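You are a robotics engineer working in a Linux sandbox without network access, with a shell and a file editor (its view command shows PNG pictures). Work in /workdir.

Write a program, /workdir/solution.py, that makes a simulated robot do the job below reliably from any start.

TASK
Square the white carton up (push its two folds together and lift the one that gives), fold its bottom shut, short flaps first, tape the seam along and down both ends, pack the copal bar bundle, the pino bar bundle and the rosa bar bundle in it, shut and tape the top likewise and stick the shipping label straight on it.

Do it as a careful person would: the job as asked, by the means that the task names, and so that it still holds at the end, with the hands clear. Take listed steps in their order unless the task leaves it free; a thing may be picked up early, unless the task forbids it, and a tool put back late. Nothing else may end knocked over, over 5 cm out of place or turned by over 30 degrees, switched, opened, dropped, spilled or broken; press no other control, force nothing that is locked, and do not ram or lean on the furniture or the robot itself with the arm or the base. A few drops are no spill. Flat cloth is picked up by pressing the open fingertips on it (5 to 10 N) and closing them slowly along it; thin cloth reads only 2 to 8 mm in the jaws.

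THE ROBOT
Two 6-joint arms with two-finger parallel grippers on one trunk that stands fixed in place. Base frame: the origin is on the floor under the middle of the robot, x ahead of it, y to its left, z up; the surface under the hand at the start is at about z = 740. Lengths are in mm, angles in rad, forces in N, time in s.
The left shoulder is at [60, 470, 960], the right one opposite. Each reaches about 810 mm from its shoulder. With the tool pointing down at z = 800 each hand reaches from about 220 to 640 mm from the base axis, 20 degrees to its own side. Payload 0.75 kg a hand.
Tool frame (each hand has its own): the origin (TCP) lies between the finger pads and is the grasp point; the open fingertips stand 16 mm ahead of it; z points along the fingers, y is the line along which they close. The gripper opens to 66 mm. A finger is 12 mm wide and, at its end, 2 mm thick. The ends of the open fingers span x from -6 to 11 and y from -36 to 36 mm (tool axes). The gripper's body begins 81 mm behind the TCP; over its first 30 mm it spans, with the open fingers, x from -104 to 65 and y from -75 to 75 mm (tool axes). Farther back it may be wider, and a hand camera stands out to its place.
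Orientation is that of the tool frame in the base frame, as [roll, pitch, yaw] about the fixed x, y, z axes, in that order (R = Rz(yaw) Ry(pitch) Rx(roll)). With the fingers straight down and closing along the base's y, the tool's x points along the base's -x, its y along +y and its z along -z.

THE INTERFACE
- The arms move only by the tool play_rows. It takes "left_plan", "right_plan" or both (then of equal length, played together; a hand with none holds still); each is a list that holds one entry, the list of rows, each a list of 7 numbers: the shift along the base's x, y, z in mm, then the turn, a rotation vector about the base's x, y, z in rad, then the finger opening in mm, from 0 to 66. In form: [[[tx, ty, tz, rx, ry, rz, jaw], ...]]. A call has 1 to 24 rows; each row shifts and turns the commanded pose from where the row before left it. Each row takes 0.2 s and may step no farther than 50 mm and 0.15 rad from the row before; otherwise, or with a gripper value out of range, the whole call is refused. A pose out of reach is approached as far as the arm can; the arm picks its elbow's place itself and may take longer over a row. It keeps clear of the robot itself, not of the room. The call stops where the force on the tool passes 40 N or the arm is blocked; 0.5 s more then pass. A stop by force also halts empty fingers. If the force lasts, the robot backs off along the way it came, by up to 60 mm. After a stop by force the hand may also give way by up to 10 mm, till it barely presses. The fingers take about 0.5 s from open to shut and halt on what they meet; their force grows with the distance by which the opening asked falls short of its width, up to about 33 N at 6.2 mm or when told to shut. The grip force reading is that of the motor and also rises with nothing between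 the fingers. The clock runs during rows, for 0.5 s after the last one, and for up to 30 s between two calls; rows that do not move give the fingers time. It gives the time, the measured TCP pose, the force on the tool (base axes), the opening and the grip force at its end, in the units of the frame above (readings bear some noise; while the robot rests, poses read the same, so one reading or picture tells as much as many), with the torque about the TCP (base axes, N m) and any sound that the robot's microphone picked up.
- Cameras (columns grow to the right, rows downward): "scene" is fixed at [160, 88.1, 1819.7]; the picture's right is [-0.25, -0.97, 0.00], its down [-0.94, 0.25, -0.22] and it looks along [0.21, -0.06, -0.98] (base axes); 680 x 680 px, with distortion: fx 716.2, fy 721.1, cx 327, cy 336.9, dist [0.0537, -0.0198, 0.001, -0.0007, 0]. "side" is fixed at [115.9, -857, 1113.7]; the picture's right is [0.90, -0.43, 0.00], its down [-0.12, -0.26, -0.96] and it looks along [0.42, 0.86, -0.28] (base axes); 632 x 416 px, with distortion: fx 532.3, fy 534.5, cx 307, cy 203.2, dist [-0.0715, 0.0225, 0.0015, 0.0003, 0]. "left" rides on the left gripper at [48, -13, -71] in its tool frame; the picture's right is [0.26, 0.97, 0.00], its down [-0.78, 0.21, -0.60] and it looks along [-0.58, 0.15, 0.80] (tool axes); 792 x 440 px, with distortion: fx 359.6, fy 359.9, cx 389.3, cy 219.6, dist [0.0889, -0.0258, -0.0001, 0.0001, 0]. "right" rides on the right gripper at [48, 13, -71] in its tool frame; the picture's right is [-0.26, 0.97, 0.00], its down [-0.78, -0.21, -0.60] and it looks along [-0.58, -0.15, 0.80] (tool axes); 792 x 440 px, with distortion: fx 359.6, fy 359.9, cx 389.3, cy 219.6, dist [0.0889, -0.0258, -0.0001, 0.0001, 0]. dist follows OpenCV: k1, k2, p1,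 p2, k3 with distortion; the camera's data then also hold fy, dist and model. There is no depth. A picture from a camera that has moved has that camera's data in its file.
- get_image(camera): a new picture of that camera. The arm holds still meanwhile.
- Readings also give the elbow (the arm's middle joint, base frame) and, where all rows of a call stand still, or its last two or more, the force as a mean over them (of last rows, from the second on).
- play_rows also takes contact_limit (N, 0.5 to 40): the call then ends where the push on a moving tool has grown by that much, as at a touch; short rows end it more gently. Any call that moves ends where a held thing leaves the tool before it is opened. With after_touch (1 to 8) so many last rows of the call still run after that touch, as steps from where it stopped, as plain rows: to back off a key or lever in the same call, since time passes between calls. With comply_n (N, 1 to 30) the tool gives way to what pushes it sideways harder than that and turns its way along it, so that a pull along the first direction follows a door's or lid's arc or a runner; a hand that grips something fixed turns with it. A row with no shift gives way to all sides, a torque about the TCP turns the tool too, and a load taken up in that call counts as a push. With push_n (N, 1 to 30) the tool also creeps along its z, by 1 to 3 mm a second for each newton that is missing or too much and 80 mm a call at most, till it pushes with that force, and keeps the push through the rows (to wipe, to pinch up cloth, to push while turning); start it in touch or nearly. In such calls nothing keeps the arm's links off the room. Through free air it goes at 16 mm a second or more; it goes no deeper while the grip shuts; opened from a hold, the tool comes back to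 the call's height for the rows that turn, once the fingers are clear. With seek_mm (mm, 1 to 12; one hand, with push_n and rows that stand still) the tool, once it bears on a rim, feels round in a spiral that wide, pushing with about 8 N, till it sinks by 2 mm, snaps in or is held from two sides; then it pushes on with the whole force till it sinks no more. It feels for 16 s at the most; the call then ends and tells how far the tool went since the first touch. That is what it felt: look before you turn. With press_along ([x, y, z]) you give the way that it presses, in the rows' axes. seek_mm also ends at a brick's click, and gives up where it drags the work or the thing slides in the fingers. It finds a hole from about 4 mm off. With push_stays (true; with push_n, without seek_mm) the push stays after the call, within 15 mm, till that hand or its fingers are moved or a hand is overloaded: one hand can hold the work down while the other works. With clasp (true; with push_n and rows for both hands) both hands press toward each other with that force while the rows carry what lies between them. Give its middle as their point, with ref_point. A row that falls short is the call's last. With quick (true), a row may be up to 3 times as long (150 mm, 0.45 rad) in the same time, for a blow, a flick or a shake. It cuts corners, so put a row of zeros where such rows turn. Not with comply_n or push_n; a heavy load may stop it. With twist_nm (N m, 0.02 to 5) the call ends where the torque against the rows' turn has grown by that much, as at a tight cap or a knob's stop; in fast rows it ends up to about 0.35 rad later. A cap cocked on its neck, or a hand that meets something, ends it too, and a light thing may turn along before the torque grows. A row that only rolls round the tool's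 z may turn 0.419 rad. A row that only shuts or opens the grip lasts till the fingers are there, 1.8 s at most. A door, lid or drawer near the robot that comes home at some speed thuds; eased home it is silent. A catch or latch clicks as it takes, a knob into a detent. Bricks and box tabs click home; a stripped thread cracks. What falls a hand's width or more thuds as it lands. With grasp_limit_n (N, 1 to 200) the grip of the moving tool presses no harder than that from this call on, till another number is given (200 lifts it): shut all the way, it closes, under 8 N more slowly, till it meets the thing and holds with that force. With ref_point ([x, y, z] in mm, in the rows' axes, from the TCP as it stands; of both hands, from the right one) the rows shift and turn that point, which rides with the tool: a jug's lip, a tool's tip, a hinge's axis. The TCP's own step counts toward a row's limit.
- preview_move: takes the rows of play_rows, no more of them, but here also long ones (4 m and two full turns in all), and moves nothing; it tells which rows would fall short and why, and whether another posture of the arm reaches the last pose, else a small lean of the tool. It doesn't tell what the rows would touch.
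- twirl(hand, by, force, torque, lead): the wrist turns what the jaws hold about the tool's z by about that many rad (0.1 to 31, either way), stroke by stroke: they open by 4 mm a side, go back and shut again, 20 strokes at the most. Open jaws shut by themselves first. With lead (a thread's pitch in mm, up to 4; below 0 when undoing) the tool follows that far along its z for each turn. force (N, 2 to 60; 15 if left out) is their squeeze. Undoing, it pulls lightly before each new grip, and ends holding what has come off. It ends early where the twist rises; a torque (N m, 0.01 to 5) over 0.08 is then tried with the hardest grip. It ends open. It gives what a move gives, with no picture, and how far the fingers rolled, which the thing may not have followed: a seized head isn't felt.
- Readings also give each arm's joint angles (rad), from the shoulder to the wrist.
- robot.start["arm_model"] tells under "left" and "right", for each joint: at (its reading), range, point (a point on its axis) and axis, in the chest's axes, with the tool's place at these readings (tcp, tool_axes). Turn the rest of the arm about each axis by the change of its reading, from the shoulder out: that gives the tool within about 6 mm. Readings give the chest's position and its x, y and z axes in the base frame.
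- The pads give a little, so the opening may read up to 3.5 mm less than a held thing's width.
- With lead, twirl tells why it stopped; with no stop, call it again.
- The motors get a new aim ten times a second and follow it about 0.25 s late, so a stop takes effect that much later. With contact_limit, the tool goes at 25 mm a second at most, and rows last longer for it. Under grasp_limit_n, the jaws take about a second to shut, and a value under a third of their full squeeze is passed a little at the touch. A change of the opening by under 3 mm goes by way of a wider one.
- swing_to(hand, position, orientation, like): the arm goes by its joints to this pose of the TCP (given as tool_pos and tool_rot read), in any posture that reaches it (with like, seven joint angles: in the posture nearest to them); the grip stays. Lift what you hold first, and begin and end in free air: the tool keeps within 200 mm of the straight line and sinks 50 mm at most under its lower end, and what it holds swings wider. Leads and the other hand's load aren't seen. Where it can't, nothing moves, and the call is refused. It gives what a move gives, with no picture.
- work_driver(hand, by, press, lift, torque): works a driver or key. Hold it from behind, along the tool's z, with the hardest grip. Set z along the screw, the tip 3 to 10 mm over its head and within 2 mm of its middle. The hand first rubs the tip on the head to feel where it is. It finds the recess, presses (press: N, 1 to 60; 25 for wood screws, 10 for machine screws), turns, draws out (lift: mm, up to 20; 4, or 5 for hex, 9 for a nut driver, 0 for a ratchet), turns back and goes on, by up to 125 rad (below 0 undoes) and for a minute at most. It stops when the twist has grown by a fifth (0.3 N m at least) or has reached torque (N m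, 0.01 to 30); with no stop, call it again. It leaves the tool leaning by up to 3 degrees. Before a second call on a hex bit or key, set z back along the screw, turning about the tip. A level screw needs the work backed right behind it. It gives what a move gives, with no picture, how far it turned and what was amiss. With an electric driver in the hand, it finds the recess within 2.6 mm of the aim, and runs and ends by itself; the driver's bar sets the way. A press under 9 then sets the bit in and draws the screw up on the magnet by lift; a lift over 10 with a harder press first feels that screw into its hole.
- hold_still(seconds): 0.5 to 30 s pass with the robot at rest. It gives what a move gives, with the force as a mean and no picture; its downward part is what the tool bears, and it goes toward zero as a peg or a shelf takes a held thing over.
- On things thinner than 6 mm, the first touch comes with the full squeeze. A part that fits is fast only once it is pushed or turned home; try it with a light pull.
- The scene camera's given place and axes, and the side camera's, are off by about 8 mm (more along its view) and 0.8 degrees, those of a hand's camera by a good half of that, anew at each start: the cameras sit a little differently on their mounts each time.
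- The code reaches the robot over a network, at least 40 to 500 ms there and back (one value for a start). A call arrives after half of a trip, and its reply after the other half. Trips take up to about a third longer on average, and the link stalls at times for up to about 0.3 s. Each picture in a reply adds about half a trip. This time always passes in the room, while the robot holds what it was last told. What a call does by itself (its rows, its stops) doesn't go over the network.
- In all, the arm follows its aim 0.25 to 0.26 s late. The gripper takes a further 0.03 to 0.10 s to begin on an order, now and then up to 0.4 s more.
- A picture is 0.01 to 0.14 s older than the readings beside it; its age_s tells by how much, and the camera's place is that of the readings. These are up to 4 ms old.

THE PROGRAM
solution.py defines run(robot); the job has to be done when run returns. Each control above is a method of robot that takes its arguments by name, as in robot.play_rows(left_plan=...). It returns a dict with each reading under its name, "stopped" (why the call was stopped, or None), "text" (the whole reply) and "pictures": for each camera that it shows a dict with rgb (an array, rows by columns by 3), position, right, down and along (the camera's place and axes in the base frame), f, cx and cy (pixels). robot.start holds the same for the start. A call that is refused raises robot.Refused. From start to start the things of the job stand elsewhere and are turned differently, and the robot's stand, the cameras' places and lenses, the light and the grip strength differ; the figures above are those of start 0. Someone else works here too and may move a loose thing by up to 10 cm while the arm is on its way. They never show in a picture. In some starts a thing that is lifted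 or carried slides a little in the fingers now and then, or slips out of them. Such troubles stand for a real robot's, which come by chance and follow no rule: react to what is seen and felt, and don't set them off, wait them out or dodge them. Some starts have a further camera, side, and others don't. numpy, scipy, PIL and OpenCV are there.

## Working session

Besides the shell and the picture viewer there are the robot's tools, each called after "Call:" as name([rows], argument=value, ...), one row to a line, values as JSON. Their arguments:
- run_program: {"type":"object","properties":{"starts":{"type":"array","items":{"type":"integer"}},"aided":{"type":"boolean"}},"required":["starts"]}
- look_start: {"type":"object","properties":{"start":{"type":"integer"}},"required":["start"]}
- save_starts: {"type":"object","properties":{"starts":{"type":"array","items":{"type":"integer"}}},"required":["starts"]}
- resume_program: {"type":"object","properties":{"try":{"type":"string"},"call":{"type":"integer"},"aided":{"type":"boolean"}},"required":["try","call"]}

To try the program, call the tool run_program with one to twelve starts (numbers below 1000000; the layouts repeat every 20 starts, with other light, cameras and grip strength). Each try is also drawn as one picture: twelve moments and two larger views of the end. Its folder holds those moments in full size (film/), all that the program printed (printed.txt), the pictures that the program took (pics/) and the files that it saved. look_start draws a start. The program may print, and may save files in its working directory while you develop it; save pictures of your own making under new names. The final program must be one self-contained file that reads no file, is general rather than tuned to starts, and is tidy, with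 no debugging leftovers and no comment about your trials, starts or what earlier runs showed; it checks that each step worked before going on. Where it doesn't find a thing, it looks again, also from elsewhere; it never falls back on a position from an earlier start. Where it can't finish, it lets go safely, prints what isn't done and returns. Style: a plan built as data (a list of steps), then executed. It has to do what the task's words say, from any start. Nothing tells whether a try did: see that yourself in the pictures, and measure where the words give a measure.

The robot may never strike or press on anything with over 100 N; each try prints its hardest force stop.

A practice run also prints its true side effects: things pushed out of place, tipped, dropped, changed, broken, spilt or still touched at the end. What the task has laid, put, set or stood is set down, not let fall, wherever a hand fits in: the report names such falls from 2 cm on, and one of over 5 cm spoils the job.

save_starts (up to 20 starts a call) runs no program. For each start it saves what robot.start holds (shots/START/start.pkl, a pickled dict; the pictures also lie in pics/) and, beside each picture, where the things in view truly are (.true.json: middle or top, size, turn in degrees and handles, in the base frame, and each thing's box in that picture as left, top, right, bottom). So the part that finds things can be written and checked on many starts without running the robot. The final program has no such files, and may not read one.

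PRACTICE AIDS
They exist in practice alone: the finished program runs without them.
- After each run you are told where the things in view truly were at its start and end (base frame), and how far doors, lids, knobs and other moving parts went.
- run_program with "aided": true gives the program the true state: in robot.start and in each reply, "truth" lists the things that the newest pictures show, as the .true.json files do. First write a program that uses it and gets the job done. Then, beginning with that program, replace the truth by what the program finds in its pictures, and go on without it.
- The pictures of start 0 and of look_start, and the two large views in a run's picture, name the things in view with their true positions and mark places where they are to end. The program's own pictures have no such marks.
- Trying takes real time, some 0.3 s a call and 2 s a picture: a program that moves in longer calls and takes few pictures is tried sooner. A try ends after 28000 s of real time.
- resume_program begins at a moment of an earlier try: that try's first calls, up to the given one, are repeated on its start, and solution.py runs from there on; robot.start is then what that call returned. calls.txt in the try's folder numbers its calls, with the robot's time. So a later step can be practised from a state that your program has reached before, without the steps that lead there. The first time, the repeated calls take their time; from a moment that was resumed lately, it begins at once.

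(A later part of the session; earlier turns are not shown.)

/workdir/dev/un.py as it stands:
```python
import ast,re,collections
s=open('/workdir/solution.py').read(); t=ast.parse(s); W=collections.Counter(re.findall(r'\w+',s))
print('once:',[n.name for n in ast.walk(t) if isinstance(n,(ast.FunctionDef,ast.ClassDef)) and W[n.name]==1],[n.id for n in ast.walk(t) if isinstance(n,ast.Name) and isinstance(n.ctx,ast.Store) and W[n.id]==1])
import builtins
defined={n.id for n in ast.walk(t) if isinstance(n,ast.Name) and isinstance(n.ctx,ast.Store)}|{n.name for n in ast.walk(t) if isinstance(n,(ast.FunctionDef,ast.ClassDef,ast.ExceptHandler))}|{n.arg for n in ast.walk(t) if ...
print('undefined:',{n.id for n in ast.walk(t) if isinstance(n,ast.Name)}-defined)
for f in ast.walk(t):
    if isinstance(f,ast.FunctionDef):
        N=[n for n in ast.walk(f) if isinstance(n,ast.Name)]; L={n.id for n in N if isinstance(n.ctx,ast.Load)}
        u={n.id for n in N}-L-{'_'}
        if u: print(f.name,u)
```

```bash
cd /workdir/dev; export OMP_NUM_THREADS=1; ./mk.py final; python3 un.py; awk 'length>120' ../solution.py; python3 -c "import ast;ast.parse(open('/workdir/solution.py').read())"; diff ../solution.py final_086.py; cp ../solution.py final_087.py
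```

```text
23 18:12
once: ['__call__'] []
undefined: set()
1726c1726
<     """Push the carton along its length with one hand: toward a place or, if that is near, toward the left arm."""
---
>     """Push the carton along its length toward a place, with one hand."""
1728d1727
<     check(carton.stands, "there is no room for the carton")
1730c1729
<     along = along if abs(along) > 22 else -22
---
>     check(carton.stands and abs(along) > 15, "there is no room for the carton")
2198a2198,2200
> DROOP = 31   # degrees by which the label hangs down from the fingers
> 
> 
2209c2211,2212
<     ahead, span = heading(yaw_of(flat.R[:, 2])), np.max((label.points(1000) - flat.tip) @ u)
---
>     ahead = heading(yaw_of(flat.R[:, 2]))
>     span = np.max((label.points(1000) - flat.tip) @ ahead)
2212c2215
<         return Way(tip=flat.tip + span * (u * (1 - cos(angle)) + Z * sin(angle)) + Z * up, R=flat.R, **way)
---
>         return Way(tip=flat.tip + span * (ahead * (1 - cos(angle)) + Z * sin(angle)) + Z * up, R=flat.R, **way)
2229,2230c2232,2233
<     toward, across, slope = heading(swivel), heading(swivel + 90 * sense), min((90 - tilt) / cos(swivel), 32)
<     grip, back = (vec(-31, 0, 0), leaning(toward, tilt, across)), -label.R @ toward
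---
>     toward = heading(swivel)
>     grip, back = (vec(-31, 0, 0), leaning(toward, tilt, np.cross(Z, toward) * sense)), -label.R @ toward
2233,2236c2236,2238
<                       Way(by=15 * Z + 5 * back, speed=30), Way(by=40 * Z + 30 * back, speed=40),
<                       Way(by=70 * Z, R=label.R @ leaning(toward, 65, across))]}
<     even = turn(Y, slope) @ leaning(toward, 90, across)   # the label hangs with its far edge level
<     yield from label_laying(rig, (grip[0], even))
---
>                       Way(by=15 * Z + 5 * back, speed=30), Way(by=40 * Z + 30 * back, speed=40), Way(by=70 * Z)]}
>     seen = heading(np.degrees(np.arctan2(sin(swivel) * cos(DROOP), cos(swivel))))   # from above, as it hangs
>     yield from label_laying(rig, (grip[0], leaning(seen, tilt, np.cross(Z, seen) * sense)))
2302,2303c2304,2305
<         if more < -3 or mover.room(rig, place) < -3:
<             shove(rig, station.usual if more < -3 else place)
---
>         if more < -3:
>             shove(rig, station.usual)
```

Call:
run_program(starts=[130,143,144,145,146,147,148,149,150,151,152,153])

```text
start 130: the program ran to its end; ended at 983 s after 465 calls; force stops 0; side effects: none; picture: runs/087_start130/film.png
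truly, at the start (base frame, mm): white carton middle [293.0, -84.0, 742.0], turned -73.0 degrees; copal bar bundle middle [321.0, 84.0, 753.0], turned -96.0 degrees; white carton inside top [253.0, -96.0, 808.0], turned -73.0 degrees; pino bar bundle middle [318.0, 175.0, 753.0], turned -91.0 degrees; rosa bar bundle middle [381.0, 285.0, 753.0], turned -94.0 degrees; shipping label middle [500.0, 154.0, 815.0], turned -76.0 degrees; white carton left top flap middle [355.0, -23.0, 748.0], turned to 0.0 degrees (shut 90.0, open 0.0); white carton front top flap middle [371.0, -60.0, 742.0], turned to 0.0 degrees (shut 90.0, open 0.0); white carton left wall middle [281.0, -45.0, 748.0], turned to 2.0 degrees (shut 90.0, open 0.0); white carton back top flap middle [408.0, -184.0, 750.0], turned to 0.0 degrees (shut 90.0, open 0.0); white carton back wall middle [330.0, -208.0, 750.0], turned to 178.0 degrees (shut 90.0, open 0.0); white carton left bottom flap middle [207.0, -68.0, 748.0], turned to 0.0 degrees (shut 90.0, open 0.0); white carton front bottom flap middle [215.0, -107.0, 742.0], turned to 0.0 degrees (shut 90.0, open 0.0); white carton right top flap middle [416.0, -224.0, 744.0], turned to -0.0 degrees (shut 90.0, open 0.0); white carton back bottom flap middle [253.0, -231.0, 750.0], turned to 0.0 degrees (shut 90.0, open 0.0); leaflet middle [614.0, -179.0, 873.0], turned -89.0 degrees
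truly, at the end (base frame, mm): white carton middle [276.0, -232.0, 790.0], turned 125.0 degrees; shipping label middle [307.0, -201.0, 840.0], turned -144.0 degrees; red tape gun middle [392.0, -502.0, 769.0], turned -19.0 degrees; white carton left top flap middle [370.0, -252.0, 834.0], turned to 90.0 degrees (shut 90.0, open 0.0); white carton left wall middle [390.0, -278.0, 790.0], turned to 87.1 degrees (shut 90.0, open 0.0); white carton front top flap middle [303.0, -213.0, 838.0], turned to 90.3 degrees (shut 90.0, open 0.0); white carton back top flap middle [354.0, -169.0, 838.0], turned to 90.2 degrees (shut 90.0, open 0.0); white carton right top flap middle [288.0, -130.0, 833.0], turned to 91.4 degrees (shut 90.0, open 0.0); white carton back wall middle [382.0, -150.0, 790.0], turned to 92.9 degrees (shut 90.0, open 0.0)
truly, parts that move: white carton left top flap turns from 90 (shut) to 0 (open) degrees: 0 at the start, 0 to 146.9 on the way, 90 at the end; white carton front top flap turns from 90 (shut) to 0 (open) degrees: 0 at the start, -80.5 to 90.4 on the way, 90.3 at the end; white carton left wall turns from 90 (shut) to 0 (open) degrees: 2 at the start, 2 to 135 on the way, 87.1 at the end; white carton back top flap turns from 90 (shut) to 0 (open) degrees: 0 at the start, -79.7 to 90.4 on the way, 90.2 at the end; white carton back wall turns from 90 (shut) to 0 (open) degrees: 178 at the start, 45 to 178 on the way, 92.9 at the end; white carton left bottom flap turns from 90 (shut) to 0 (open) degrees: 0 at the start, -1 to 150.4 on the way, 89.6 at the end; white carton front bottom flap turns from 90 (shut) to 0 (open) degrees: 0 at the start, -1.6 to 90.5 on the way, 90 at the end; white carton right top flap turns from 90 (shut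) to 0 (open) degrees: -0 at the start, -0 to 151.7 on the way, 91.4 at the end
The carton is packed, taped and labelled.

start 143: the program ran to its end; ended at 1068 s after 549 calls; force stops 0; side effects: none; picture: runs/087_start143/film.png
truly, at the start (base frame, mm): copal bar bundle middle [278.0, 36.0, 753.0], turned -90.0 degrees; white carton inside top [219.0, -126.0, 808.0], turned -86.0 degrees; pino bar bundle middle [299.0, 100.0, 753.0], turned -88.0 degrees; rosa bar bundle middle [351.0, 265.0, 753.0], turned -164.0 degrees; shipping label middle [474.0, 120.0, 815.0], turned -52.0 degrees; label feeder middle [504.0, 143.0, 777.0], turned -52.0 degrees; white carton left top flap middle [336.0, -77.0, 748.0], turned to 0.0 degrees (shut 90.0, open 0.0); white carton front top flap middle [342.0, -117.0, 742.0], turned to 0.0 degrees (shut 90.0, open 0.0); white carton left wall middle [258.0, -83.0, 748.0], turned to 2.0 degrees (shut 90.0, open 0.0); white carton back top flap middle [351.0, -247.0, 750.0], turned to 0.0 degrees (shut 90.0, open 0.0); white carton back wall middle [270.0, -252.0, 750.0], turned to 178.0 degrees (shut 90.0, open 0.0); white carton left bottom flap middle [181.0, -88.0, 748.0], turned to 0.0 degrees (shut 90.0, open 0.0); white carton front bottom flap middle [180.0, -128.0, 742.0], turned to 0.0 degrees (shut 90.0, open 0.0); white carton right top flap middle [350.0, -287.0, 744.0], turned to -0.0 degrees (shut 90.0, open 0.0); white carton right wall middle [273.0, -293.0, 744.0], turned to 2.0 degrees (shut 90.0, open 0.0); white carton back bottom flap middle [189.0, -258.0, 750.0], turned to 0.0 degrees (shut 90.0, open 0.0)
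truly, at the end (base frame, mm): white carton middle [277.0, -231.0, 790.0], turned 125.0 degrees; shipping label middle [312.0, -206.0, 840.0], turned -145.0 degrees; red tape gun middle [411.0, -545.0, 769.0], turned 11.0 degrees; white carton left top flap middle [373.0, -252.0, 834.0], turned to 90.0 degrees (shut 90.0, open 0.0); white carton left wall middle [393.0, -279.0, 790.0], turned to 88.8 degrees (shut 90.0, open 0.0); clear sliding lid middle [315.0, 668.0, 749.0], turned -90.0 degrees; white carton front top flap middle [304.0, -212.0, 838.0], turned to 90.3 degrees (shut 90.0, open 0.0); canela bar bundle middle [485.0, 663.0, 757.0], turned 0.0 degrees; white carton back top flap middle [358.0, -171.0, 838.0], turned to 90.3 degrees (shut 90.0, open 0.0); white carton front bottom flap middle [304.0, -212.0, 742.0], turned to 90.0 degrees (shut 90.0, open 0.0); white carton right top flap middle [289.0, -131.0, 833.0], turned to 91.8 degrees (shut 90.0, open 0.0); white carton back wall middle [385.0, -152.0, 790.0], turned to 91.2 degrees (shut 90.0, open 0.0)
truly, parts that move: white carton left top flap turns from 90 (shut) to 0 (open) degrees: 0 at the start, 0 to 146.7 on the way, 90 at the end; white carton front top flap turns from 90 (shut) to 0 (open) degrees: 0 at the start, -63.1 to 90.4 on the way, 90.3 at the end; white carton left wall turns from 90 (shut) to 0 (open) degrees: 2 at the start, 2 to 135 on the way, 88.8 at the end; white carton back top flap turns from 90 (shut) to 0 (open) degrees: 0 at the start, -65.7 to 90.4 on the way, 90.3 at the end; white carton back wall turns from 90 (shut) to 0 (open) degrees: 178 at the start, 45 to 178 on the way, 91.2 at the end; white carton left bottom flap turns from 90 (shut) to 0 (open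) degrees: 0 at the start, -0.9 to 146.5 on the way, 89.6 at the end; white carton front bottom flap turns from 90 (shut) to 0 (open) degrees: 0 at the start, -0.9 to 90.4 on the way, 90 at the end; white carton right top flap turns from 90 (shut) to 0 (open) degrees: -0 at the start, -0 to 152.6 on the way, 91.8 at the end
Could not lay the pino bundle aside: the pino bundle is not in the hand.
Could not lay the pino bundle aside: a move was cut short (stopped in row 11 (left hand): the held thing left the tool; the commanded pose is now the measured one).
The carton is packed, taped and labelled.

start 144: the program ran to its end; ended at 938 s after 477 calls; force stops 0; side effects: none; picture: runs/087_start144/film.png
truly, at the start (base frame, mm): white carton middle [377.0, -93.0, 742.0], turned -88.0 degrees; copal bar bundle middle [352.0, 61.0, 753.0], turned -81.0 degrees; white carton inside top [335.0, -95.0, 808.0], turned -88.0 degrees; pino bar bundle middle [299.0, 152.0, 753.0], turned -110.0 degrees; rosa bar bundle middle [296.0, 290.0, 753.0], turned 119.0 degrees; shipping label middle [471.0, 183.0, 815.0], turned -72.0 degrees; white carton left bottom flap middle [298.0, -56.0, 748.0], turned to 0.0 degrees (shut 90.0, open 0.0); white carton front bottom flap middle [296.0, -96.0, 742.0], turned to 0.0 degrees (shut 90.0, open 0.0); white carton left wall middle [376.0, -53.0, 748.0], turned to 2.0 degrees (shut 90.0, open 0.0); label feeder middle [507.0, 195.0, 777.0], turned -72.0 degrees; white carton back bottom flap middle [302.0, -226.0, 750.0], turned to 0.0 degrees (shut 90.0, open 0.0); white carton left top flap middle [453.0, -49.0, 748.0], turned to 0.0 degrees (shut 90.0, open 0.0); white carton back wall middle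 [383.0, -223.0, 750.0], turned to 178.0 degrees (shut 90.0, open 0.0); white carton front top flap middle [459.0, -89.0, 742.0], turned to 0.0 degrees (shut 90.0, open 0.0); white carton right bottom flap middle [307.0, -266.0, 744.0], turned to -0.0 degrees (shut 90.0, open 0.0); white carton right wall middle [385.0, -263.0, 744.0], turned to 2.0 degrees (shut 90.0, open 0.0)
truly, at the end (base frame, mm): white carton middle [272.0, -235.0, 790.0], turned 127.0 degrees; pino bar bundle middle [359.0, -159.0, 760.0], turned 37.0 degrees; shipping label middle [302.0, -202.0, 840.0], turned -142.0 degrees; white carton left top flap middle [367.0, -251.0, 834.0], turned to 90.0 degrees (shut 90.0, open 0.0); red tape gun middle [464.0, -477.0, 769.0], turned -12.0 degrees; white carton left wall middle [388.0, -277.0, 790.0], turned to 87.2 degrees (shut 90.0, open 0.0); white carton front top flap middle [299.0, -215.0, 838.0], turned to 90.3 degrees (shut 90.0, open 0.0); clear sliding lid middle [315.0, 718.0, 749.0], turned -90.0 degrees; canela bar bundle middle [485.0, 713.0, 757.0], turned 0.0 degrees; white carton back top flap middle [349.0, -169.0, 838.0], turned to 90.2 degrees (shut 90.0, open 0.0); white carton front bottom flap middle [299.0, -215.0, 742.0], turned to 90.0 degrees (shut 90.0, open 0.0); white carton right top flap middle [280.0, -132.0, 833.0], turned to 91.5 degrees (shut 90.0, open 0.0); white carton back wall middle [375.0, -149.0, 790.0], turned to 92.8 degrees (shut 90.0, open 0.0)
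truly, parts that move: white carton left bottom flap turns from 90 (shut) to 0 (open) degrees: 0 at the start, -0.2 to 146.7 on the way, 89.6 at the end; white carton front bottom flap turns from 90 (shut) to 0 (open) degrees: 0 at the start, -1.3 to 90.4 on the way, 90 at the end; white carton left wall turns from 90 (shut) to 0 (open) degrees: 2 at the start, 2 to 135 on the way, 87.2 at the end; white carton back bottom flap turns from 90 (shut) to 0 (open) degrees: 0 at the start, -0.2 to 90.4 on the way, 90 at the end; white carton left top flap turns from 90 (shut) to 0 (open) degrees: 0 at the start, 0 to 146.9 on the way, 90 at the end; white carton back wall turns from 90 (shut) to 0 (open) degrees: 178 at the start, 45 to 178 on the way, 92.8 at the end; white carton front top flap turns from 90 (shut) to 0 (open) degrees: 0 at the start, -65.6 to 90.4 on the way, 90.3 at the end; white carton right bottom flap turns from 90 (shut) to 0 (open) degrees: -0 at the start, -1.4 to 152.5 on the way, 89.7 at the end
The carton is packed, taped and labelled.

start 145: the program ran to its end; ended at 931 s after 489 calls; force stops 0; side effects: none; picture: runs/087_start145/film.png
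truly, at the start (base frame, mm): white carton middle [458.0, -217.0, 742.0], turned -88.0 degrees; copal bar bundle middle [446.0, -15.0, 753.0], turned -82.0 degrees; white carton inside top [416.0, -218.0, 808.0], turned -88.0 degrees; pino bar bundle middle [480.0, 94.0, 753.0], turned -90.0 degrees; rosa bar bundle middle [429.0, 204.0, 753.0], turned -79.0 degrees; shipping label middle [627.0, 58.0, 815.0], turned -96.0 degrees; white carton front bottom flap middle [376.0, -219.0, 742.0], turned to 0.0 degrees (shut 90.0, open 0.0); white carton left bottom flap middle [379.0, -179.0, 748.0], turned to 0.0 degrees (shut 90.0, open 0.0); white carton left wall middle [456.0, -177.0, 748.0], turned to 2.0 degrees (shut 90.0, open 0.0); white carton back bottom flap middle [380.0, -349.0, 750.0], turned to 0.0 degrees (shut 90.0, open 0.0); white carton back wall middle [461.0, -347.0, 750.0], turned to 178.0 degrees (shut 90.0, open 0.0); white carton left top flap middle [534.0, -175.0, 748.0], turned to 0.0 degrees (shut 90.0, open 0.0); white carton front top flap middle [539.0, -215.0, 742.0], turned to 0.0 degrees (shut 90.0, open 0.0); white carton right bottom flap middle [385.0, -389.0, 744.0], turned to -0.0 degrees (shut 90.0, open 0.0); white carton right wall middle [463.0, -387.0, 744.0], turned to 2.0 degrees (shut 90.0, open 0.0); white carton back top flap middle [543.0, -344.0, 750.0], turned to 0.0 degrees (shut 90.0, open 0.0)
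truly, at the end (base frame, mm): white carton middle [307.0, -188.0, 790.0], turned 130.0 degrees; pino bar bundle middle [391.0, -110.0, 760.0], turned -140.0 degrees; shipping label middle [338.0, -161.0, 840.0], turned -139.0 degrees; red tape gun middle [464.0, -539.0, 769.0], turned 4.0 degrees; clear sliding lid middle [415.0, 618.0, 749.0], turned -90.0 degrees; white carton left top flap middle [402.0, -200.0, 834.0], turned to 90.0 degrees (shut 90.0, open 0.0); white carton front top flap middle [332.0, -166.0, 838.0], turned to 90.3 degrees (shut 90.0, open 0.0); white carton left wall middle [425.0, -224.0, 790.0], turned to 87.1 degrees (shut 90.0, open 0.0); canela bar bundle middle [585.0, 613.0, 757.0], turned 0.0 degrees; white carton back top flap middle [380.0, -118.0, 838.0], turned to 90.2 degrees (shut 90.0, open 0.0)
truly, parts that move: white carton front bottom flap turns from 90 (shut) to 0 (open) degrees: 0 at the start, -1 to 90.4 on the way, 90 at the end; white carton left bottom flap turns from 90 (shut) to 0 (open) degrees: 0 at the start, 0 to 146.4 on the way, 89.6 at the end; white carton left wall turns from 90 (shut) to 0 (open) degrees: 2 at the start, 2 to 135 on the way, 87.1 at the end; white carton back bottom flap turns from 90 (shut) to 0 (open) degrees: 0 at the start, -0.9 to 90.4 on the way, 90 at the end; white carton back wall turns from 90 (shut) to 0 (open) degrees: 178 at the start, 45 to 178 on the way, 92.9 at the end; white carton left top flap turns from 90 (shut) to 0 (open) degrees: 0 at the start, 0 to 146.9 on the way, 90 at the end; white carton front top flap turns from 90 (shut) to 0 (open) degrees: 0 at the start, -83.9 to 90.4 on the way, 90.3 at the end; white carton right bottom flap turns from 90 (shut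) to 0 (open) degrees: -0 at the start, -1.4 to 153.4 on the way, 89.7 at the end
The carton is packed, taped and labelled.

start 146: the program ran to its end; ended at 1072 s after 473 calls; force stops 0; side effects: none; picture: runs/087_start146/film.png
truly, at the start (base frame, mm): white carton middle [298.0, -111.0, 742.0], turned -95.0 degrees; copal bar bundle middle [306.0, 66.0, 753.0], turned -93.0 degrees; white carton inside top [256.0, -107.0, 808.0], turned -95.0 degrees; pino bar bundle middle [328.0, 143.0, 753.0], turned -83.0 degrees; rosa bar bundle middle [290.0, 225.0, 753.0], turned -90.0 degrees; shipping label middle [487.0, 179.0, 815.0], turned -78.0 degrees; label feeder middle [524.0, 187.0, 777.0], turned -78.0 degrees; white carton left wall middle [301.0, -71.0, 748.0], turned to 2.0 degrees (shut 90.0, open 0.0); white carton left bottom flap middle [224.0, -65.0, 748.0], turned to 0.0 degrees (shut 90.0, open 0.0); white carton front bottom flap middle [217.0, -104.0, 742.0], turned to 0.0 degrees (shut 90.0, open 0.0); white carton left top flap middle [378.0, -77.0, 748.0], turned to 0.0 degrees (shut 90.0, open 0.0); white carton front top flap middle [379.0, -118.0, 742.0], turned to 0.0 degrees (shut 90.0, open 0.0); white carton back wall middle [287.0, -240.0, 750.0], turned to 178.0 degrees (shut 90.0, open 0.0); white carton back bottom flap middle [206.0, -234.0, 750.0], turned to 0.0 degrees (shut 90.0, open 0.0); white carton back top flap middle [368.0, -247.0, 750.0], turned to 0.0 degrees (shut 90.0, open 0.0)
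truly, at the end (base frame, mm): white carton middle [276.0, -227.0, 790.0], turned 127.0 degrees; shipping label middle [296.0, -199.0, 840.0], turned -143.0 degrees; red tape gun middle [390.0, -445.0, 769.0], turned 17.0 degrees; white carton left top flap middle [372.0, -245.0, 834.0], turned to 90.0 degrees (shut 90.0, open 0.0); white carton left wall middle [392.0, -271.0, 790.0], turned to 87.9 degrees (shut 90.0, open 0.0); white carton front top flap middle [303.0, -208.0, 838.0], turned to 90.3 degrees (shut 90.0, open 0.0); clear sliding lid middle [315.0, 718.0, 749.0], turned -90.0 degrees; canela bar bundle middle [485.0, 713.0, 757.0], turned 0.0 degrees; white carton back top flap middle [354.0, -164.0, 838.0], turned to 90.2 degrees (shut 90.0, open 0.0); white carton right top flap middle [285.0, -126.0, 833.0], turned to 91.2 degrees (shut 90.0, open 0.0)
truly, parts that move: white carton left wall turns from 90 (shut) to 0 (open) degrees: 2 at the start, 2 to 135 on the way, 87.9 at the end; white carton left bottom flap turns from 90 (shut) to 0 (open) degrees: 0 at the start, -0.5 to 146.3 on the way, 89.6 at the end; white carton front bottom flap turns from 90 (shut) to 0 (open) degrees: 0 at the start, -1.2 to 90.4 on the way, 90 at the end; white carton left top flap turns from 90 (shut) to 0 (open) degrees: 0 at the start, 0 to 146.5 on the way, 90 at the end; white carton front top flap turns from 90 (shut) to 0 (open) degrees: 0 at the start, -71.8 to 90.4 on the way, 90.3 at the end; white carton back wall turns from 90 (shut) to 0 (open) degrees: 178 at the start, 45 to 178 on the way, 92.1 at the end; white carton back bottom flap turns from 90 (shut) to 0 (open) degrees: 0 at the start, -0.8 to 90.4 on the way, 90 at the end; white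 carton back top flap turns from 90 (shut) to 0 (open) degrees: 0 at the start, -74.6 to 90.4 on the way, 90.2 at the end
The carton is packed, taped and labelled.

start 147: the program ran to its end; ended at 1060 s after 530 calls; force stops 0; side effects: none; picture: runs/087_start147/film.png
truly, at the start (base frame, mm): white carton middle [430.0, -221.0, 742.0], turned -87.0 degrees; copal bar bundle middle [352.0, -63.0, 753.0], turned -96.0 degrees; white carton inside top [388.0, -223.0, 808.0], turned -87.0 degrees; pino bar bundle middle [351.0, 29.0, 753.0], turned -112.0 degrees; rosa bar bundle middle [345.0, 203.0, 753.0], turned 83.0 degrees; shipping label middle [536.0, 111.0, 815.0], turned -81.0 degrees; white carton back top flap middle [518.0, -347.0, 750.0], turned to 0.0 degrees (shut 90.0, open 0.0); white carton back wall middle [437.0, -351.0, 750.0], turned to 178.0 degrees (shut 90.0, open 0.0); white carton right wall middle [439.0, -391.0, 744.0], turned to 2.0 degrees (shut 90.0, open 0.0); white carton back bottom flap middle [356.0, -355.0, 750.0], turned to 0.0 degrees (shut 90.0, open 0.0); white carton right bottom flap middle [362.0, -395.0, 744.0], turned to -0.0 degrees (shut 90.0, open 0.0); red tape gun middle [466.0, -531.0, 769.0], turned 1.0 degrees; white carton front top flap middle [511.0, -217.0, 742.0], turned to 0.0 degrees (shut 90.0, open 0.0); white carton left top flap middle [505.0, -177.0, 748.0], turned to 0.0 degrees (shut 90.0, open 0.0); white carton left wall middle [428.0, -181.0, 748.0], turned to 2.0 degrees (shut 90.0, open 0.0); white carton front bottom flap middle [349.0, -226.0, 742.0], turned to 0.0 degrees (shut 90.0, open 0.0)
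truly, at the end (base frame, mm): white carton middle [281.0, -229.0, 790.0], turned 127.0 degrees; shipping label middle [310.0, -202.0, 840.0], turned -142.0 degrees; red tape gun middle [457.0, -531.0, 769.0], turned 1.0 degrees; clear sliding lid middle [365.0, 618.0, 749.0], turned -90.0 degrees; white carton left top flap middle [376.0, -245.0, 834.0], turned to 89.9 degrees (shut 90.0, open 0.0); white carton left wall middle [398.0, -271.0, 790.0], turned to 87.9 degrees (shut 90.0, open 0.0); white carton front top flap middle [307.0, -209.0, 838.0], turned to 90.3 degrees (shut 90.0, open 0.0); canela bar bundle middle [535.0, 613.0, 757.0], turned 0.0 degrees; white carton back top flap middle [358.0, -164.0, 838.0], turned to 90.2 degrees (shut 90.0, open 0.0); white carton front bottom flap middle [307.0, -209.0, 742.0], turned to 90.0 degrees (shut 90.0, open 0.0); white carton right top flap middle [288.0, -127.0, 833.0], turned to 91.5 degrees (shut 90.0, open 0.0)
truly, parts that move: white carton back top flap turns from 90 (shut) to 0 (open) degrees: 0 at the start, -78.2 to 90.4 on the way, 90.2 at the end; white carton back wall turns from 90 (shut) to 0 (open) degrees: 178 at the start, 45 to 178 on the way, 92.1 at the end; white carton right wall turns from 90 (shut) to 0 (open) degrees: 2 at the start, 2 to 135 on the way, 87.9 at the end; white carton back bottom flap turns from 90 (shut) to 0 (open) degrees: 0 at the start, -0.3 to 90.4 on the way, 90 at the end; white carton right bottom flap turns from 90 (shut) to 0 (open) degrees: -0 at the start, -1.4 to 152 on the way, 89.7 at the end; white carton front top flap turns from 90 (shut) to 0 (open) degrees: 0 at the start, -74.1 to 90.4 on the way, 90.3 at the end; white carton left top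 flap turns from 90 (shut) to 0 (open) degrees: 0 at the start, 0 to 147.1 on the way, 89.9 at the end; white carton left wall turns from 90 (shut) to 0 (open) degrees: 2 at the start, 2 to 135 on the way, 87.9 at the end
Could not lay the pino bundle aside: the pino bundle has moved.
The carton is packed, taped and labelled.

start 148: the program ran to its end; ended at 1069 s after 520 calls; force stops 0; side effects: none; picture: runs/087_start148/film.png
truly, at the start (base frame, mm): white carton middle [410.0, -164.0, 742.0], turned -118.0 degrees; copal bar bundle middle [386.0, 20.0, 753.0], turned -86.0 degrees; white carton inside top [373.0, -145.0, 808.0], turned -118.0 degrees; pino bar bundle middle [423.0, 98.0, 753.0], turned -93.0 degrees; rosa bar bundle middle [419.0, 229.0, 753.0], turned 135.0 degrees; shipping label middle [614.0, 134.0, 815.0], turned -105.0 degrees; white carton back wall middle [350.0, -279.0, 750.0], turned to 178.0 degrees (shut 90.0, open 0.0); white carton front bottom flap middle [338.0, -126.0, 742.0], turned to 0.0 degrees (shut 90.0, open 0.0); white carton left wall middle [429.0, -129.0, 748.0], turned to 2.0 degrees (shut 90.0, open 0.0); white carton back bottom flap middle [278.0, -241.0, 750.0], turned to 0.0 degrees (shut 90.0, open 0.0); white carton left bottom flap middle [360.0, -93.0, 748.0], turned to 0.0 degrees (shut 90.0, open 0.0); white carton front top flap middle [482.0, -202.0, 742.0], turned to 0.0 degrees (shut 90.0, open 0.0); white carton back top flap middle [422.0, -317.0, 750.0], turned to 0.0 degrees (shut 90.0, open 0.0); white carton left top flap middle [497.0, -165.0, 748.0], turned to 0.0 degrees (shut 90.0, open 0.0); white carton right bottom flap middle [263.0, -279.0,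 744.0], turned to -0.0 degrees (shut 90.0, open 0.0); label feeder middle [651.0, 125.0, 777.0], turned -105.0 degrees
truly, at the end (base frame, mm): white carton middle [308.0, -197.0, 790.0], turned 133.0 degrees; shipping label middle [330.0, -165.0, 840.0], turned -137.0 degrees; red tape gun middle [469.0, -501.0, 769.0], turned 28.0 degrees; clear sliding lid middle [415.0, 668.0, 749.0], turned -90.0 degrees; white carton left top flap middle [404.0, -205.0, 834.0], turned to 89.9 degrees (shut 90.0, open 0.0); white carton front top flap middle [332.0, -175.0, 838.0], turned to 90.3 degrees (shut 90.0, open 0.0); white carton left wall middle [428.0, -228.0, 790.0], turned to 87.8 degrees (shut 90.0, open 0.0); white carton back top flap middle [378.0, -125.0, 838.0], turned to 90.2 degrees (shut 90.0, open 0.0)
truly, parts that move: white carton back wall turns from 90 (shut) to 0 (open) degrees: 178 at the start, 45 to 178 on the way, 92.2 at the end; white carton front bottom flap turns from 90 (shut) to 0 (open) degrees: 0 at the start, -1.5 to 90.4 on the way, 90 at the end; white carton left wall turns from 90 (shut) to 0 (open) degrees: 2 at the start, 2 to 135 on the way, 87.8 at the end; white carton back bottom flap turns from 90 (shut) to 0 (open) degrees: 0 at the start, -0.5 to 90.4 on the way, 90 at the end; white carton left bottom flap turns from 90 (shut) to 0 (open) degrees: 0 at the start, 0 to 147 on the way, 89.6 at the end; white carton front top flap turns from 90 (shut) to 0 (open) degrees: 0 at the start, -79 to 90.4 on the way, 90.3 at the end; white carton back top flap turns from 90 (shut) to 0 (open) degrees: 0 at the start, -73.1 to 90.4 on the way, 90.2 at the end; white carton left top flap turns from 90 (shut) to 0 (open)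 degrees: 0 at the start, 0 to 147 on the way, 89.9 at the end
The carton is packed, taped and labelled.

start 149: the program ran to its end; ended at 733 s after 329 calls; force stops 0; side effects: none; picture: runs/087_start149/film.png
truly, at the start (base frame, mm): white carton middle [371.0, -207.0, 742.0], turned -60.0 degrees; copal bar bundle middle [370.0, -26.0, 753.0], turned -81.0 degrees; white carton inside top [335.0, -229.0, 808.0], turned -60.0 degrees; pino bar bundle middle [296.0, 41.0, 753.0], turned -91.0 degrees; rosa bar bundle middle [332.0, 183.0, 753.0], turned 60.0 degrees; shipping label middle [537.0, 45.0, 815.0], turned -89.0 degrees; white carton back wall middle [437.0, -319.0, 750.0], turned to 178.0 degrees (shut 90.0, open 0.0); white carton back bottom flap middle [367.0, -361.0, 750.0], turned to 0.0 degrees (shut 90.0, open 0.0); white carton right wall middle [457.0, -354.0, 744.0], turned to 2.0 degrees (shut 90.0, open 0.0); white carton back top flap middle [507.0, -278.0, 750.0], turned to 0.0 degrees (shut 90.0, open 0.0); white carton right bottom flap middle [391.0, -393.0, 744.0], turned to -0.0 degrees (shut 90.0, open 0.0); white carton front bottom flap middle [301.0, -249.0, 742.0], turned to 0.0 degrees (shut 90.0, open 0.0); white carton left wall middle [351.0, -173.0, 748.0], turned to 2.0 degrees (shut 90.0, open 0.0); white carton left bottom flap middle [284.0, -212.0, 748.0], turned to 0.0 degrees (shut 90.0, open 0.0); white carton front top flap middle [441.0, -166.0, 742.0], turned to 0.0 degrees (shut 90.0, open 0.0); white carton left top flap middle [417.0, -134.0, 748.0], turned to 0.0 degrees (shut 90.0, open 0.0)
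truly, at the end (base frame, mm): white carton middle [411.0, -95.0, 854.0], turned 137.0 degrees; copal bar bundle middle [493.0, 257.0, 753.0], turned -114.0 degrees; white carton inside top [366.0, -143.0, 896.0], turned 137.0 degrees; pino bar bundle middle [534.0, 148.0, 753.0], turned 91.0 degrees; rosa bar bundle middle [353.0, 239.0, 753.0], turned 67.0 degrees; shipping label middle [537.0, 45.0, 815.0], turned -89.0 degrees; white carton right bottom flap middle [285.0, -68.0, 931.0], turned to 0.6 degrees (shut 90.0, open 0.0); white carton back bottom flap middle [314.0, -187.0, 935.0], turned to -0.5 degrees (shut 90.0, open 0.0); white carton front bottom flap middle [412.0, -94.0, 935.0], turned to -1.4 degrees (shut 90.0, open 0.0); white carton right wall middle [285.0, -68.0, 854.0], turned to 86.7 degrees (shut 90.0, open 0.0); white carton back wall middle [315.0, -187.0, 854.0], turned to 93.3 degrees (shut 90.0, open 0.0); white carton left bottom flap middle [441.0, -215.0, 931.0], turned to -1.4 degrees (shut 90.0, open 0.0); white carton left wall middle [441.0, -214.0, 854.0], turned to 86.7 degrees (shut 90.0, open 0.0); white carton right top flap middle [285.0, -67.0, 777.0], turned to 0.0 degrees (shut 90.0, open 0.0); white carton back top flap middle [315.0, -187.0, 773.0], turned to 0.3 degrees (shut 90.0, open 0.0); white carton front top flap middle [411.0, -95.0, 773.0], turned to 1.2 degrees (shut 90.0, open 0.0)
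truly, parts that move: white carton back wall turns from 90 (shut) to 0 (open) degrees: 178 at the start, 45 to 178 on the way, 93.3 at the end; white carton back bottom flap turns from 90 (shut) to 0 (open) degrees: 0 at the start, -0.5 to 0 on the way, -0.5 at the end; white carton right wall turns from 90 (shut) to 0 (open) degrees: 2 at the start, 2 to 135 on the way, 86.7 at the end; white carton back top flap turns from 90 (shut) to 0 (open) degrees: 0 at the start, 0 to 0.3 on the way, 0.3 at the end; white carton right bottom flap turns from 90 (shut) to 0 (open) degrees: -0 at the start, -1.4 to 1.8 on the way, 0.6 at the end; white carton front bottom flap turns from 90 (shut) to 0 (open) degrees: 0 at the start, -1.4 to 0.1 on the way, -1.4 at the end; white carton left wall turns from 90 (shut) to 0 (open) degrees: 2 at the start, 2 to 135 on the way, 86.7 at the end; white carton left bottom flap turns from 90 (shut) to 0 (open) degrees: 0 at the start, -1.4 to 0 on the way, -1.4 at the end
Could not place the carton to shut its bottom: the right hand cannot reach there.
Could not place the carton to shut its bottom: the right hand cannot reach there.
Could not place the carton to shut its bottom: the right hand cannot reach there.
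Could not place the carton to shut its bottom: the right hand cannot reach there.
Could not place the carton to shut its bottom: the right hand cannot reach there.
Could not place the carton to shut its bottom: the right hand cannot reach there.
Not done: place the carton to shut its bottom; fold the short bottom flaps; fold the long bottom flaps; take the tape gun for the bottom; tape the bottom; lay the tape gun back after the bottom; check the tape on the bottom; place the carton to turn it over; turn the carton over; place the carton to pack it; spread the long top flaps; pack the copal bundle; pack the pino bundle; part the packed bundles; pack the rosa bundle; have the tape gun ready for the top; place the carton to shut its top; fold the short top flaps; fold the long top flaps; take the tape gun for the top; tape the top; lay the tape gun back after the top; check the tape on the top; place the carton to label it; stick the label on.

start 150: the program ran to its end; ended at 1092 s after 475 calls; force stops 0; side effects: none; picture: runs/087_start150/film.png
truly, at the start (base frame, mm): white carton middle [293.0, -84.0, 742.0], turned -73.0 degrees; copal bar bundle middle [321.0, 84.0, 753.0], turned -96.0 degrees; white carton inside top [253.0, -96.0, 808.0], turned -73.0 degrees; pino bar bundle middle [318.0, 175.0, 753.0], turned -91.0 degrees; rosa bar bundle middle [381.0, 285.0, 753.0], turned -94.0 degrees; shipping label middle [500.0, 154.0, 815.0], turned -76.0 degrees; label feeder middle [537.0, 163.0, 777.0], turned -76.0 degrees; white carton left wall middle [281.0, -45.0, 748.0], turned to 2.0 degrees (shut 90.0, open 0.0); white carton left top flap middle [355.0, -23.0, 748.0], turned to 0.0 degrees (shut 90.0, open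 0.0); white carton left bottom flap middle [207.0, -68.0, 748.0], turned to 0.0 degrees (shut 90.0, open 0.0); white carton front top flap middle [371.0, -60.0, 742.0], turned to 0.0 degrees (shut 90.0, open 0.0); white carton front bottom flap middle [215.0, -107.0, 742.0], turned to 0.0 degrees (shut 90.0, open 0.0); white carton back wall middle [330.0, -208.0, 750.0], turned to 178.0 degrees (shut 90.0, open 0.0); white carton back top flap middle [408.0, -184.0, 750.0], turned to 0.0 degrees (shut 90.0, open 0.0); white carton back bottom flap middle [253.0, -231.0, 750.0], turned to 0.0 degrees (shut 90.0, open 0.0); white carton right wall middle [342.0, -247.0, 744.0], turned to 2.0 degrees (shut 90.0, open 0.0)
truly, at the end (base frame, mm): white carton middle [277.0, -231.0, 790.0], turned 126.0 degrees; shipping label middle [303.0, -205.0, 840.0], turned -144.0 degrees; red tape gun middle [390.0, -490.0, 769.0], turned 3.0 degrees; white carton left top flap middle [372.0, -251.0, 834.0], turned to 89.9 degrees (shut 90.0, open 0.0); white carton left wall middle [392.0, -277.0, 790.0], turned to 87.2 degrees (shut 90.0, open 0.0); white carton front top flap middle [304.0, -212.0, 838.0], turned to 90.1 degrees (shut 90.0, open 0.0); clear sliding lid middle [315.0, 718.0, 749.0], turned -90.0 degrees; canela bar bundle middle [485.0, 713.0, 757.0], turned 0.0 degrees; white carton back top flap middle [356.0, -168.0, 838.0], turned to 90.3 degrees (shut 90.0, open 0.0); white carton front bottom flap middle [304.0, -212.0, 742.0], turned to 90.0 degrees (shut 90.0, open 0.0); white carton right top flap middle [288.0, -129.0, 833.0], turned to 91.4 degrees (shut 90.0, open 0.0)
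truly, parts that move: white carton left wall turns from 90 (shut) to 0 (open) degrees: 2 at the start, 2 to 135 on the way, 87.2 at the end; white carton left top flap turns from 90 (shut) to 0 (open) degrees: 0 at the start, 0 to 147 on the way, 89.9 at the end; white carton left bottom flap turns from 90 (shut) to 0 (open) degrees: 0 at the start, -0.9 to 150.5 on the way, 89.7 at the end; white carton front top flap turns from 90 (shut) to 0 (open) degrees: 0 at the start, -76.2 to 90.4 on the way, 90.1 at the end; white carton front bottom flap turns from 90 (shut) to 0 (open) degrees: 0 at the start, -2.6 to 90.4 on the way, 90 at the end; white carton back wall turns from 90 (shut) to 0 (open) degrees: 178 at the start, 45 to 178 on the way, 92.8 at the end; white carton back top flap turns from 90 (shut) to 0 (open) degrees: 0 at the start, -76.7 to 90.4 on the way, 90.3 at the end; white carton back bottom flap turns from 90 (shut) to 0 (open) degrees: 0 at the start, -0.3 to 90.4 on the way, 90 at the end
The carton is packed, taped and labelled.

start 151: the program ran to its end; ended at 1142 s after 556 calls; force stops 0; side effects: none; picture: runs/087_start151/film.png
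truly, at the start (base frame, mm): white carton middle [455.0, -188.0, 742.0], turned -84.0 degrees; copal bar bundle middle [458.0, 188.0, 753.0], turned 104.0 degrees; white carton inside top [413.0, -192.0, 808.0], turned -84.0 degrees; pino bar bundle middle [346.0, -4.0, 753.0], turned -91.0 degrees; rosa bar bundle middle [353.0, 75.0, 753.0], turned -87.0 degrees; shipping label middle [514.0, 32.0, 815.0], turned -95.0 degrees; white carton left bottom flap middle [374.0, -156.0, 748.0], turned to 0.0 degrees (shut 90.0, open 0.0); white carton front bottom flap middle [374.0, -196.0, 742.0], turned to 0.0 degrees (shut 90.0, open 0.0); white carton left wall middle [451.0, -148.0, 748.0], turned to 2.0 degrees (shut 90.0, open 0.0); white carton back bottom flap middle [388.0, -325.0, 750.0], turned to 0.0 degrees (shut 90.0, open 0.0); white carton back wall middle [469.0, -317.0, 750.0], turned to 178.0 degrees (shut 90.0, open 0.0); white carton left top flap middle [528.0, -139.0, 748.0], turned to 0.0 degrees (shut 90.0, open 0.0); white carton front top flap middle [536.0, -179.0, 742.0], turned to 0.0 degrees (shut 90.0, open 0.0); white carton right bottom flap middle [396.0, -365.0, 744.0], turned to -0.0 degrees (shut 90.0, open 0.0); label feeder middle [552.0, 29.0, 777.0], turned -95.0 degrees; white carton back top flap middle [550.0, -308.0, 750.0], turned to 0.0 degrees (shut 90.0, open 0.0)
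truly, at the end (base frame, mm): white carton middle [309.0, -194.0, 790.0], turned 131.0 degrees; pino bar bundle middle [397.0, -121.0, 760.0], turned -139.0 degrees; shipping label middle [336.0, -164.0, 840.0], turned -139.0 degrees; red tape gun middle [416.0, -507.0, 769.0], turned 6.0 degrees; clear sliding lid middle [365.0, 618.0, 749.0], turned -90.0 degrees; white carton left top flap middle [406.0, -204.0, 834.0], turned to 90.0 degrees (shut 90.0, open 0.0); canela bar bundle middle [535.0, 613.0, 757.0], turned 0.0 degrees; white carton front top flap middle [334.0, -172.0, 838.0], turned to 90.3 degrees (shut 90.0, open 0.0); white carton left wall middle [428.0, -229.0, 790.0], turned to 88.5 degrees (shut 90.0, open 0.0); white carton back top flap middle [382.0, -125.0, 838.0], turned to 90.2 degrees (shut 90.0, open 0.0)
truly, parts that move: white carton left bottom flap turns from 90 (shut) to 0 (open) degrees: 0 at the start, -0.5 to 147.1 on the way, 89.6 at the end; white carton front bottom flap turns from 90 (shut) to 0 (open) degrees: 0 at the start, -0.3 to 90.4 on the way, 90 at the end; white carton left wall turns from 90 (shut) to 0 (open) degrees: 2 at the start, 2 to 135 on the way, 88.5 at the end; white carton back bottom flap turns from 90 (shut) to 0 (open) degrees: 0 at the start, -0.5 to 90.5 on the way, 90 at the end; white carton back wall turns from 90 (shut) to 0 (open) degrees: 178 at the start, 45 to 178 on the way, 91.5 at the end; white carton left top flap turns from 90 (shut) to 0 (open) degrees: 0 at the start, 0 to 146.8 on the way, 90 at the end; white carton front top flap turns from 90 (shut) to 0 (open) degrees: 0 at the start, -80.3 to 90.4 on the way, 90.3 at the end; white carton right bottom flap turns from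 90 (shut) to 0 (open) degrees: -0 at the start, -1.4 to 152.4 on the way, 89.7 at the end
Could not tape the bottom: the right hand cannot reach there.
The carton is packed, taped and labelled.

start 152: the program ran to its end; ended at 1248 s after 531 calls; force stops 0; side effects: none; picture: runs/087_start152/film.png
truly, at the start (base frame, mm): white carton middle [446.0, -233.0, 742.0], turned -80.0 degrees; copal bar bundle middle [343.0, -68.0, 753.0], turned -93.0 degrees; white carton inside top [405.0, -241.0, 808.0], turned -80.0 degrees; pino bar bundle middle [360.0, 3.0, 753.0], turned -99.0 degrees; rosa bar bundle middle [330.0, 161.0, 753.0], turned 55.0 degrees; shipping label middle [516.0, -31.0, 815.0], turned -79.0 degrees; white carton left bottom flap middle [363.0, -207.0, 748.0], turned to 0.0 degrees (shut 90.0, open 0.0); white carton front bottom flap middle [366.0, -248.0, 742.0], turned to 0.0 degrees (shut 90.0, open 0.0); white carton left wall middle [439.0, -194.0, 748.0], turned to 2.0 degrees (shut 90.0, open 0.0); white carton back bottom flap middle [389.0, -375.0, 750.0], turned to 0.0 degrees (shut 90.0, open 0.0); white carton back wall middle [469.0, -361.0, 750.0], turned to 178.0 degrees (shut 90.0, open 0.0); white carton left top flap middle [515.0, -180.0, 748.0], turned to 0.0 degrees (shut 90.0, open 0.0); white carton front top flap middle [526.0, -219.0, 742.0], turned to 0.0 degrees (shut 90.0, open 0.0); white carton right bottom flap middle [400.0, -414.0, 744.0], turned to -0.0 degrees (shut 90.0, open 0.0); white carton right wall middle [476.0, -401.0, 744.0], turned to 2.0 degrees (shut 90.0, open 0.0); white carton back top flap middle [549.0, -347.0, 750.0], turned to 0.0 degrees (shut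 90.0, open 0.0)
truly, at the end (base frame, mm): white carton middle [298.0, -197.0, 790.0], turned 132.0 degrees; pino bar bundle middle [380.0, -116.0, 760.0], turned -138.0 degrees; shipping label middle [328.0, -175.0, 840.0], turned -136.0 degrees; clear sliding lid middle [365.0, 568.0, 749.0], turned -90.0 degrees; red tape gun middle [463.0, -646.0, 769.0], turned 4.0 degrees; canela bar bundle middle [535.0, 563.0, 757.0], turned 0.0 degrees; white carton left top flap middle [396.0, -207.0, 834.0], turned to 90.0 degrees (shut 90.0, open 0.0); white carton front top flap middle [323.0, -175.0, 838.0], turned to 90.3 degrees (shut 90.0, open 0.0); white carton left wall middle [419.0, -232.0, 790.0], turned to 89.2 degrees (shut 90.0, open 0.0); white carton back top flap middle [372.0, -129.0, 838.0], turned to 89.6 degrees (shut 90.0, open 0.0)
truly, parts that move: white carton left bottom flap turns from 90 (shut) to 0 (open) degrees: 0 at the start, -0.2 to 145.8 on the way, 89.7 at the end; white carton front bottom flap turns from 90 (shut) to 0 (open) degrees: 0 at the start, 0 to 90.2 on the way, 90 at the end; white carton left wall turns from 90 (shut) to 0 (open) degrees: 2 at the start, 2 to 135 on the way, 89.2 at the end; white carton back bottom flap turns from 90 (shut) to 0 (open) degrees: 0 at the start, -0.4 to 90.4 on the way, 90 at the end; white carton back wall turns from 90 (shut) to 0 (open) degrees: 178 at the start, 45 to 178 on the way, 90.8 at the end; white carton left top flap turns from 90 (shut) to 0 (open) degrees: 0 at the start, 0 to 146.9 on the way, 90 at the end; white carton front top flap turns from 90 (shut) to 0 (open) degrees: 0 at the start, -75.7 to 90.4 on the way, 90.3 at the end; white carton right bottom flap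 turns from 90 (shut) to 0 (open) degrees: -0 at the start, -1.3 to 153.3 on the way, 89.6 at the end
The carton is packed, taped and labelled.

start 153: the program ran to its end; ended at 1050 s after 527 calls; force stops 0; side effects: none; picture: runs/087_start153/film.png
truly, at the start (base frame, mm): white carton middle [449.0, -223.0, 742.0], turned -85.0 degrees; copal bar bundle middle [340.0, -18.0, 753.0], turned -81.0 degrees; white carton inside top [407.0, -227.0, 808.0], turned -85.0 degrees; pino bar bundle middle [363.0, 47.0, 753.0], turned -90.0 degrees; rosa bar bundle middle [366.0, 208.0, 753.0], turned -165.0 degrees; shipping label middle [510.0, 10.0, 815.0], turned -88.0 degrees; white carton left bottom flap middle [368.0, -191.0, 748.0], turned to 0.0 degrees (shut 90.0, open 0.0); white carton left wall middle [445.0, -183.0, 748.0], turned to 2.0 degrees (shut 90.0, open 0.0); white carton front bottom flap middle [368.0, -231.0, 742.0], turned to 0.0 degrees (shut 90.0, open 0.0); white carton left top flap middle [522.0, -176.0, 748.0], turned to 0.0 degrees (shut 90.0, open 0.0); white carton front top flap middle [530.0, -216.0, 742.0], turned to 0.0 degrees (shut 90.0, open 0.0); white carton back bottom flap middle [380.0, -360.0, 750.0], turned to 0.0 degrees (shut 90.0, open 0.0); white carton back wall middle [461.0, -353.0, 750.0], turned to 178.0 degrees (shut 90.0, open 0.0); label feeder middle [548.0, 11.0, 777.0], turned -88.0 degrees; white carton right bottom flap middle [388.0, -400.0, 744.0], turned to -0.0 degrees (shut 90.0, open 0.0); white carton back top flap middle [542.0, -345.0, 750.0], turned to 0.0 degrees (shut 90.0, open 0.0)
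truly, at the end (base frame, mm): white carton middle [308.0, -194.0, 790.0], turned 139.0 degrees; shipping label middle [327.0, -162.0, 840.0], turned -132.0 degrees; clear sliding lid middle [365.0, 618.0, 749.0], turned -90.0 degrees; red tape gun middle [523.0, -566.0, 769.0], turned 13.0 degrees; canela bar bundle middle [535.0, 613.0, 757.0], turned 0.0 degrees; white carton left top flap middle [407.0, -191.0, 834.0], turned to 90.0 degrees (shut 90.0, open 0.0); white carton front top flap middle [329.0, -169.0, 838.0], turned to 90.3 degrees (shut 90.0, open 0.0); white carton left wall middle [432.0, -213.0, 790.0], turned to 89.5 degrees (shut 90.0, open 0.0); white carton back top flap middle [373.0, -117.0, 838.0], turned to 90.2 degrees (shut 90.0, open 0.0)
truly, parts that move: white carton left bottom flap turns from 90 (shut) to 0 (open) degrees: 0 at the start, -1.3 to 146.3 on the way, 89.6 at the end; white carton left wall turns from 90 (shut) to 0 (open) degrees: 2 at the start, 2 to 135 on the way, 89.5 at the end; white carton front bottom flap turns from 90 (shut) to 0 (open) degrees: 0 at the start, 0 to 90.4 on the way, 90 at the end; white carton left top flap turns from 90 (shut) to 0 (open) degrees: 0 at the start, 0 to 146.7 on the way, 90 at the end; white carton front top flap turns from 90 (shut) to 0 (open) degrees: 0 at the start, -73.2 to 90.4 on the way, 90.3 at the end; white carton back bottom flap turns from 90 (shut) to 0 (open) degrees: 0 at the start, -0.2 to 90.4 on the way, 90 at the end; white carton back wall turns from 90 (shut) to 0 (open) degrees: 178 at the start, 45 to 178 on the way, 90.5 at the end; white carton right bottom flap turns from 90 (shut) to 0 (open) degrees: -0 at the start, -1.4 to 152.1 on the way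, 89.7 at the end
The carton is packed, taped and labelled.
```

```bash
cd /workdir; export OMP_NUM_THREADS=1; cat dev/ends.py; python3 dev/ends.py 087
```

```text
# ends.py RUN: last hand/scene pictures of each start
import sys,glob,os; from PIL import Image, ImageDraw
ds=sorted(glob.glob(f'/workdir/runs/{sys.argv[1]}_start*')); ds=[d for d in ds if 'is packed' in open(d+'/printed.txt').read()]
w,h=400,222; W=Image.new('RGB',(4*w,h*((len(ds)+1)//2)))
for i,d in enumerate(ds):
    fs=sorted(glob.glob(d+'/pics/*.png'),key=lambda f:int(os.path.basename(f).split('_')[0]))
    for k,c in enumerate(('left','right')):
        im=Image.open([f for f in fs if c in f][-1]).convert('RGB').crop((150,0,642,273)).resize((w,h),Image.BICUBIC); ImageDraw.Draw(im).text((3,3),d[-3:]+c,fill=(255,255,0))
        W.paste(im,((i%2*2+k)*w,i//2*h))
W.save('/workdir/v/a.jpg',quality=88)
```

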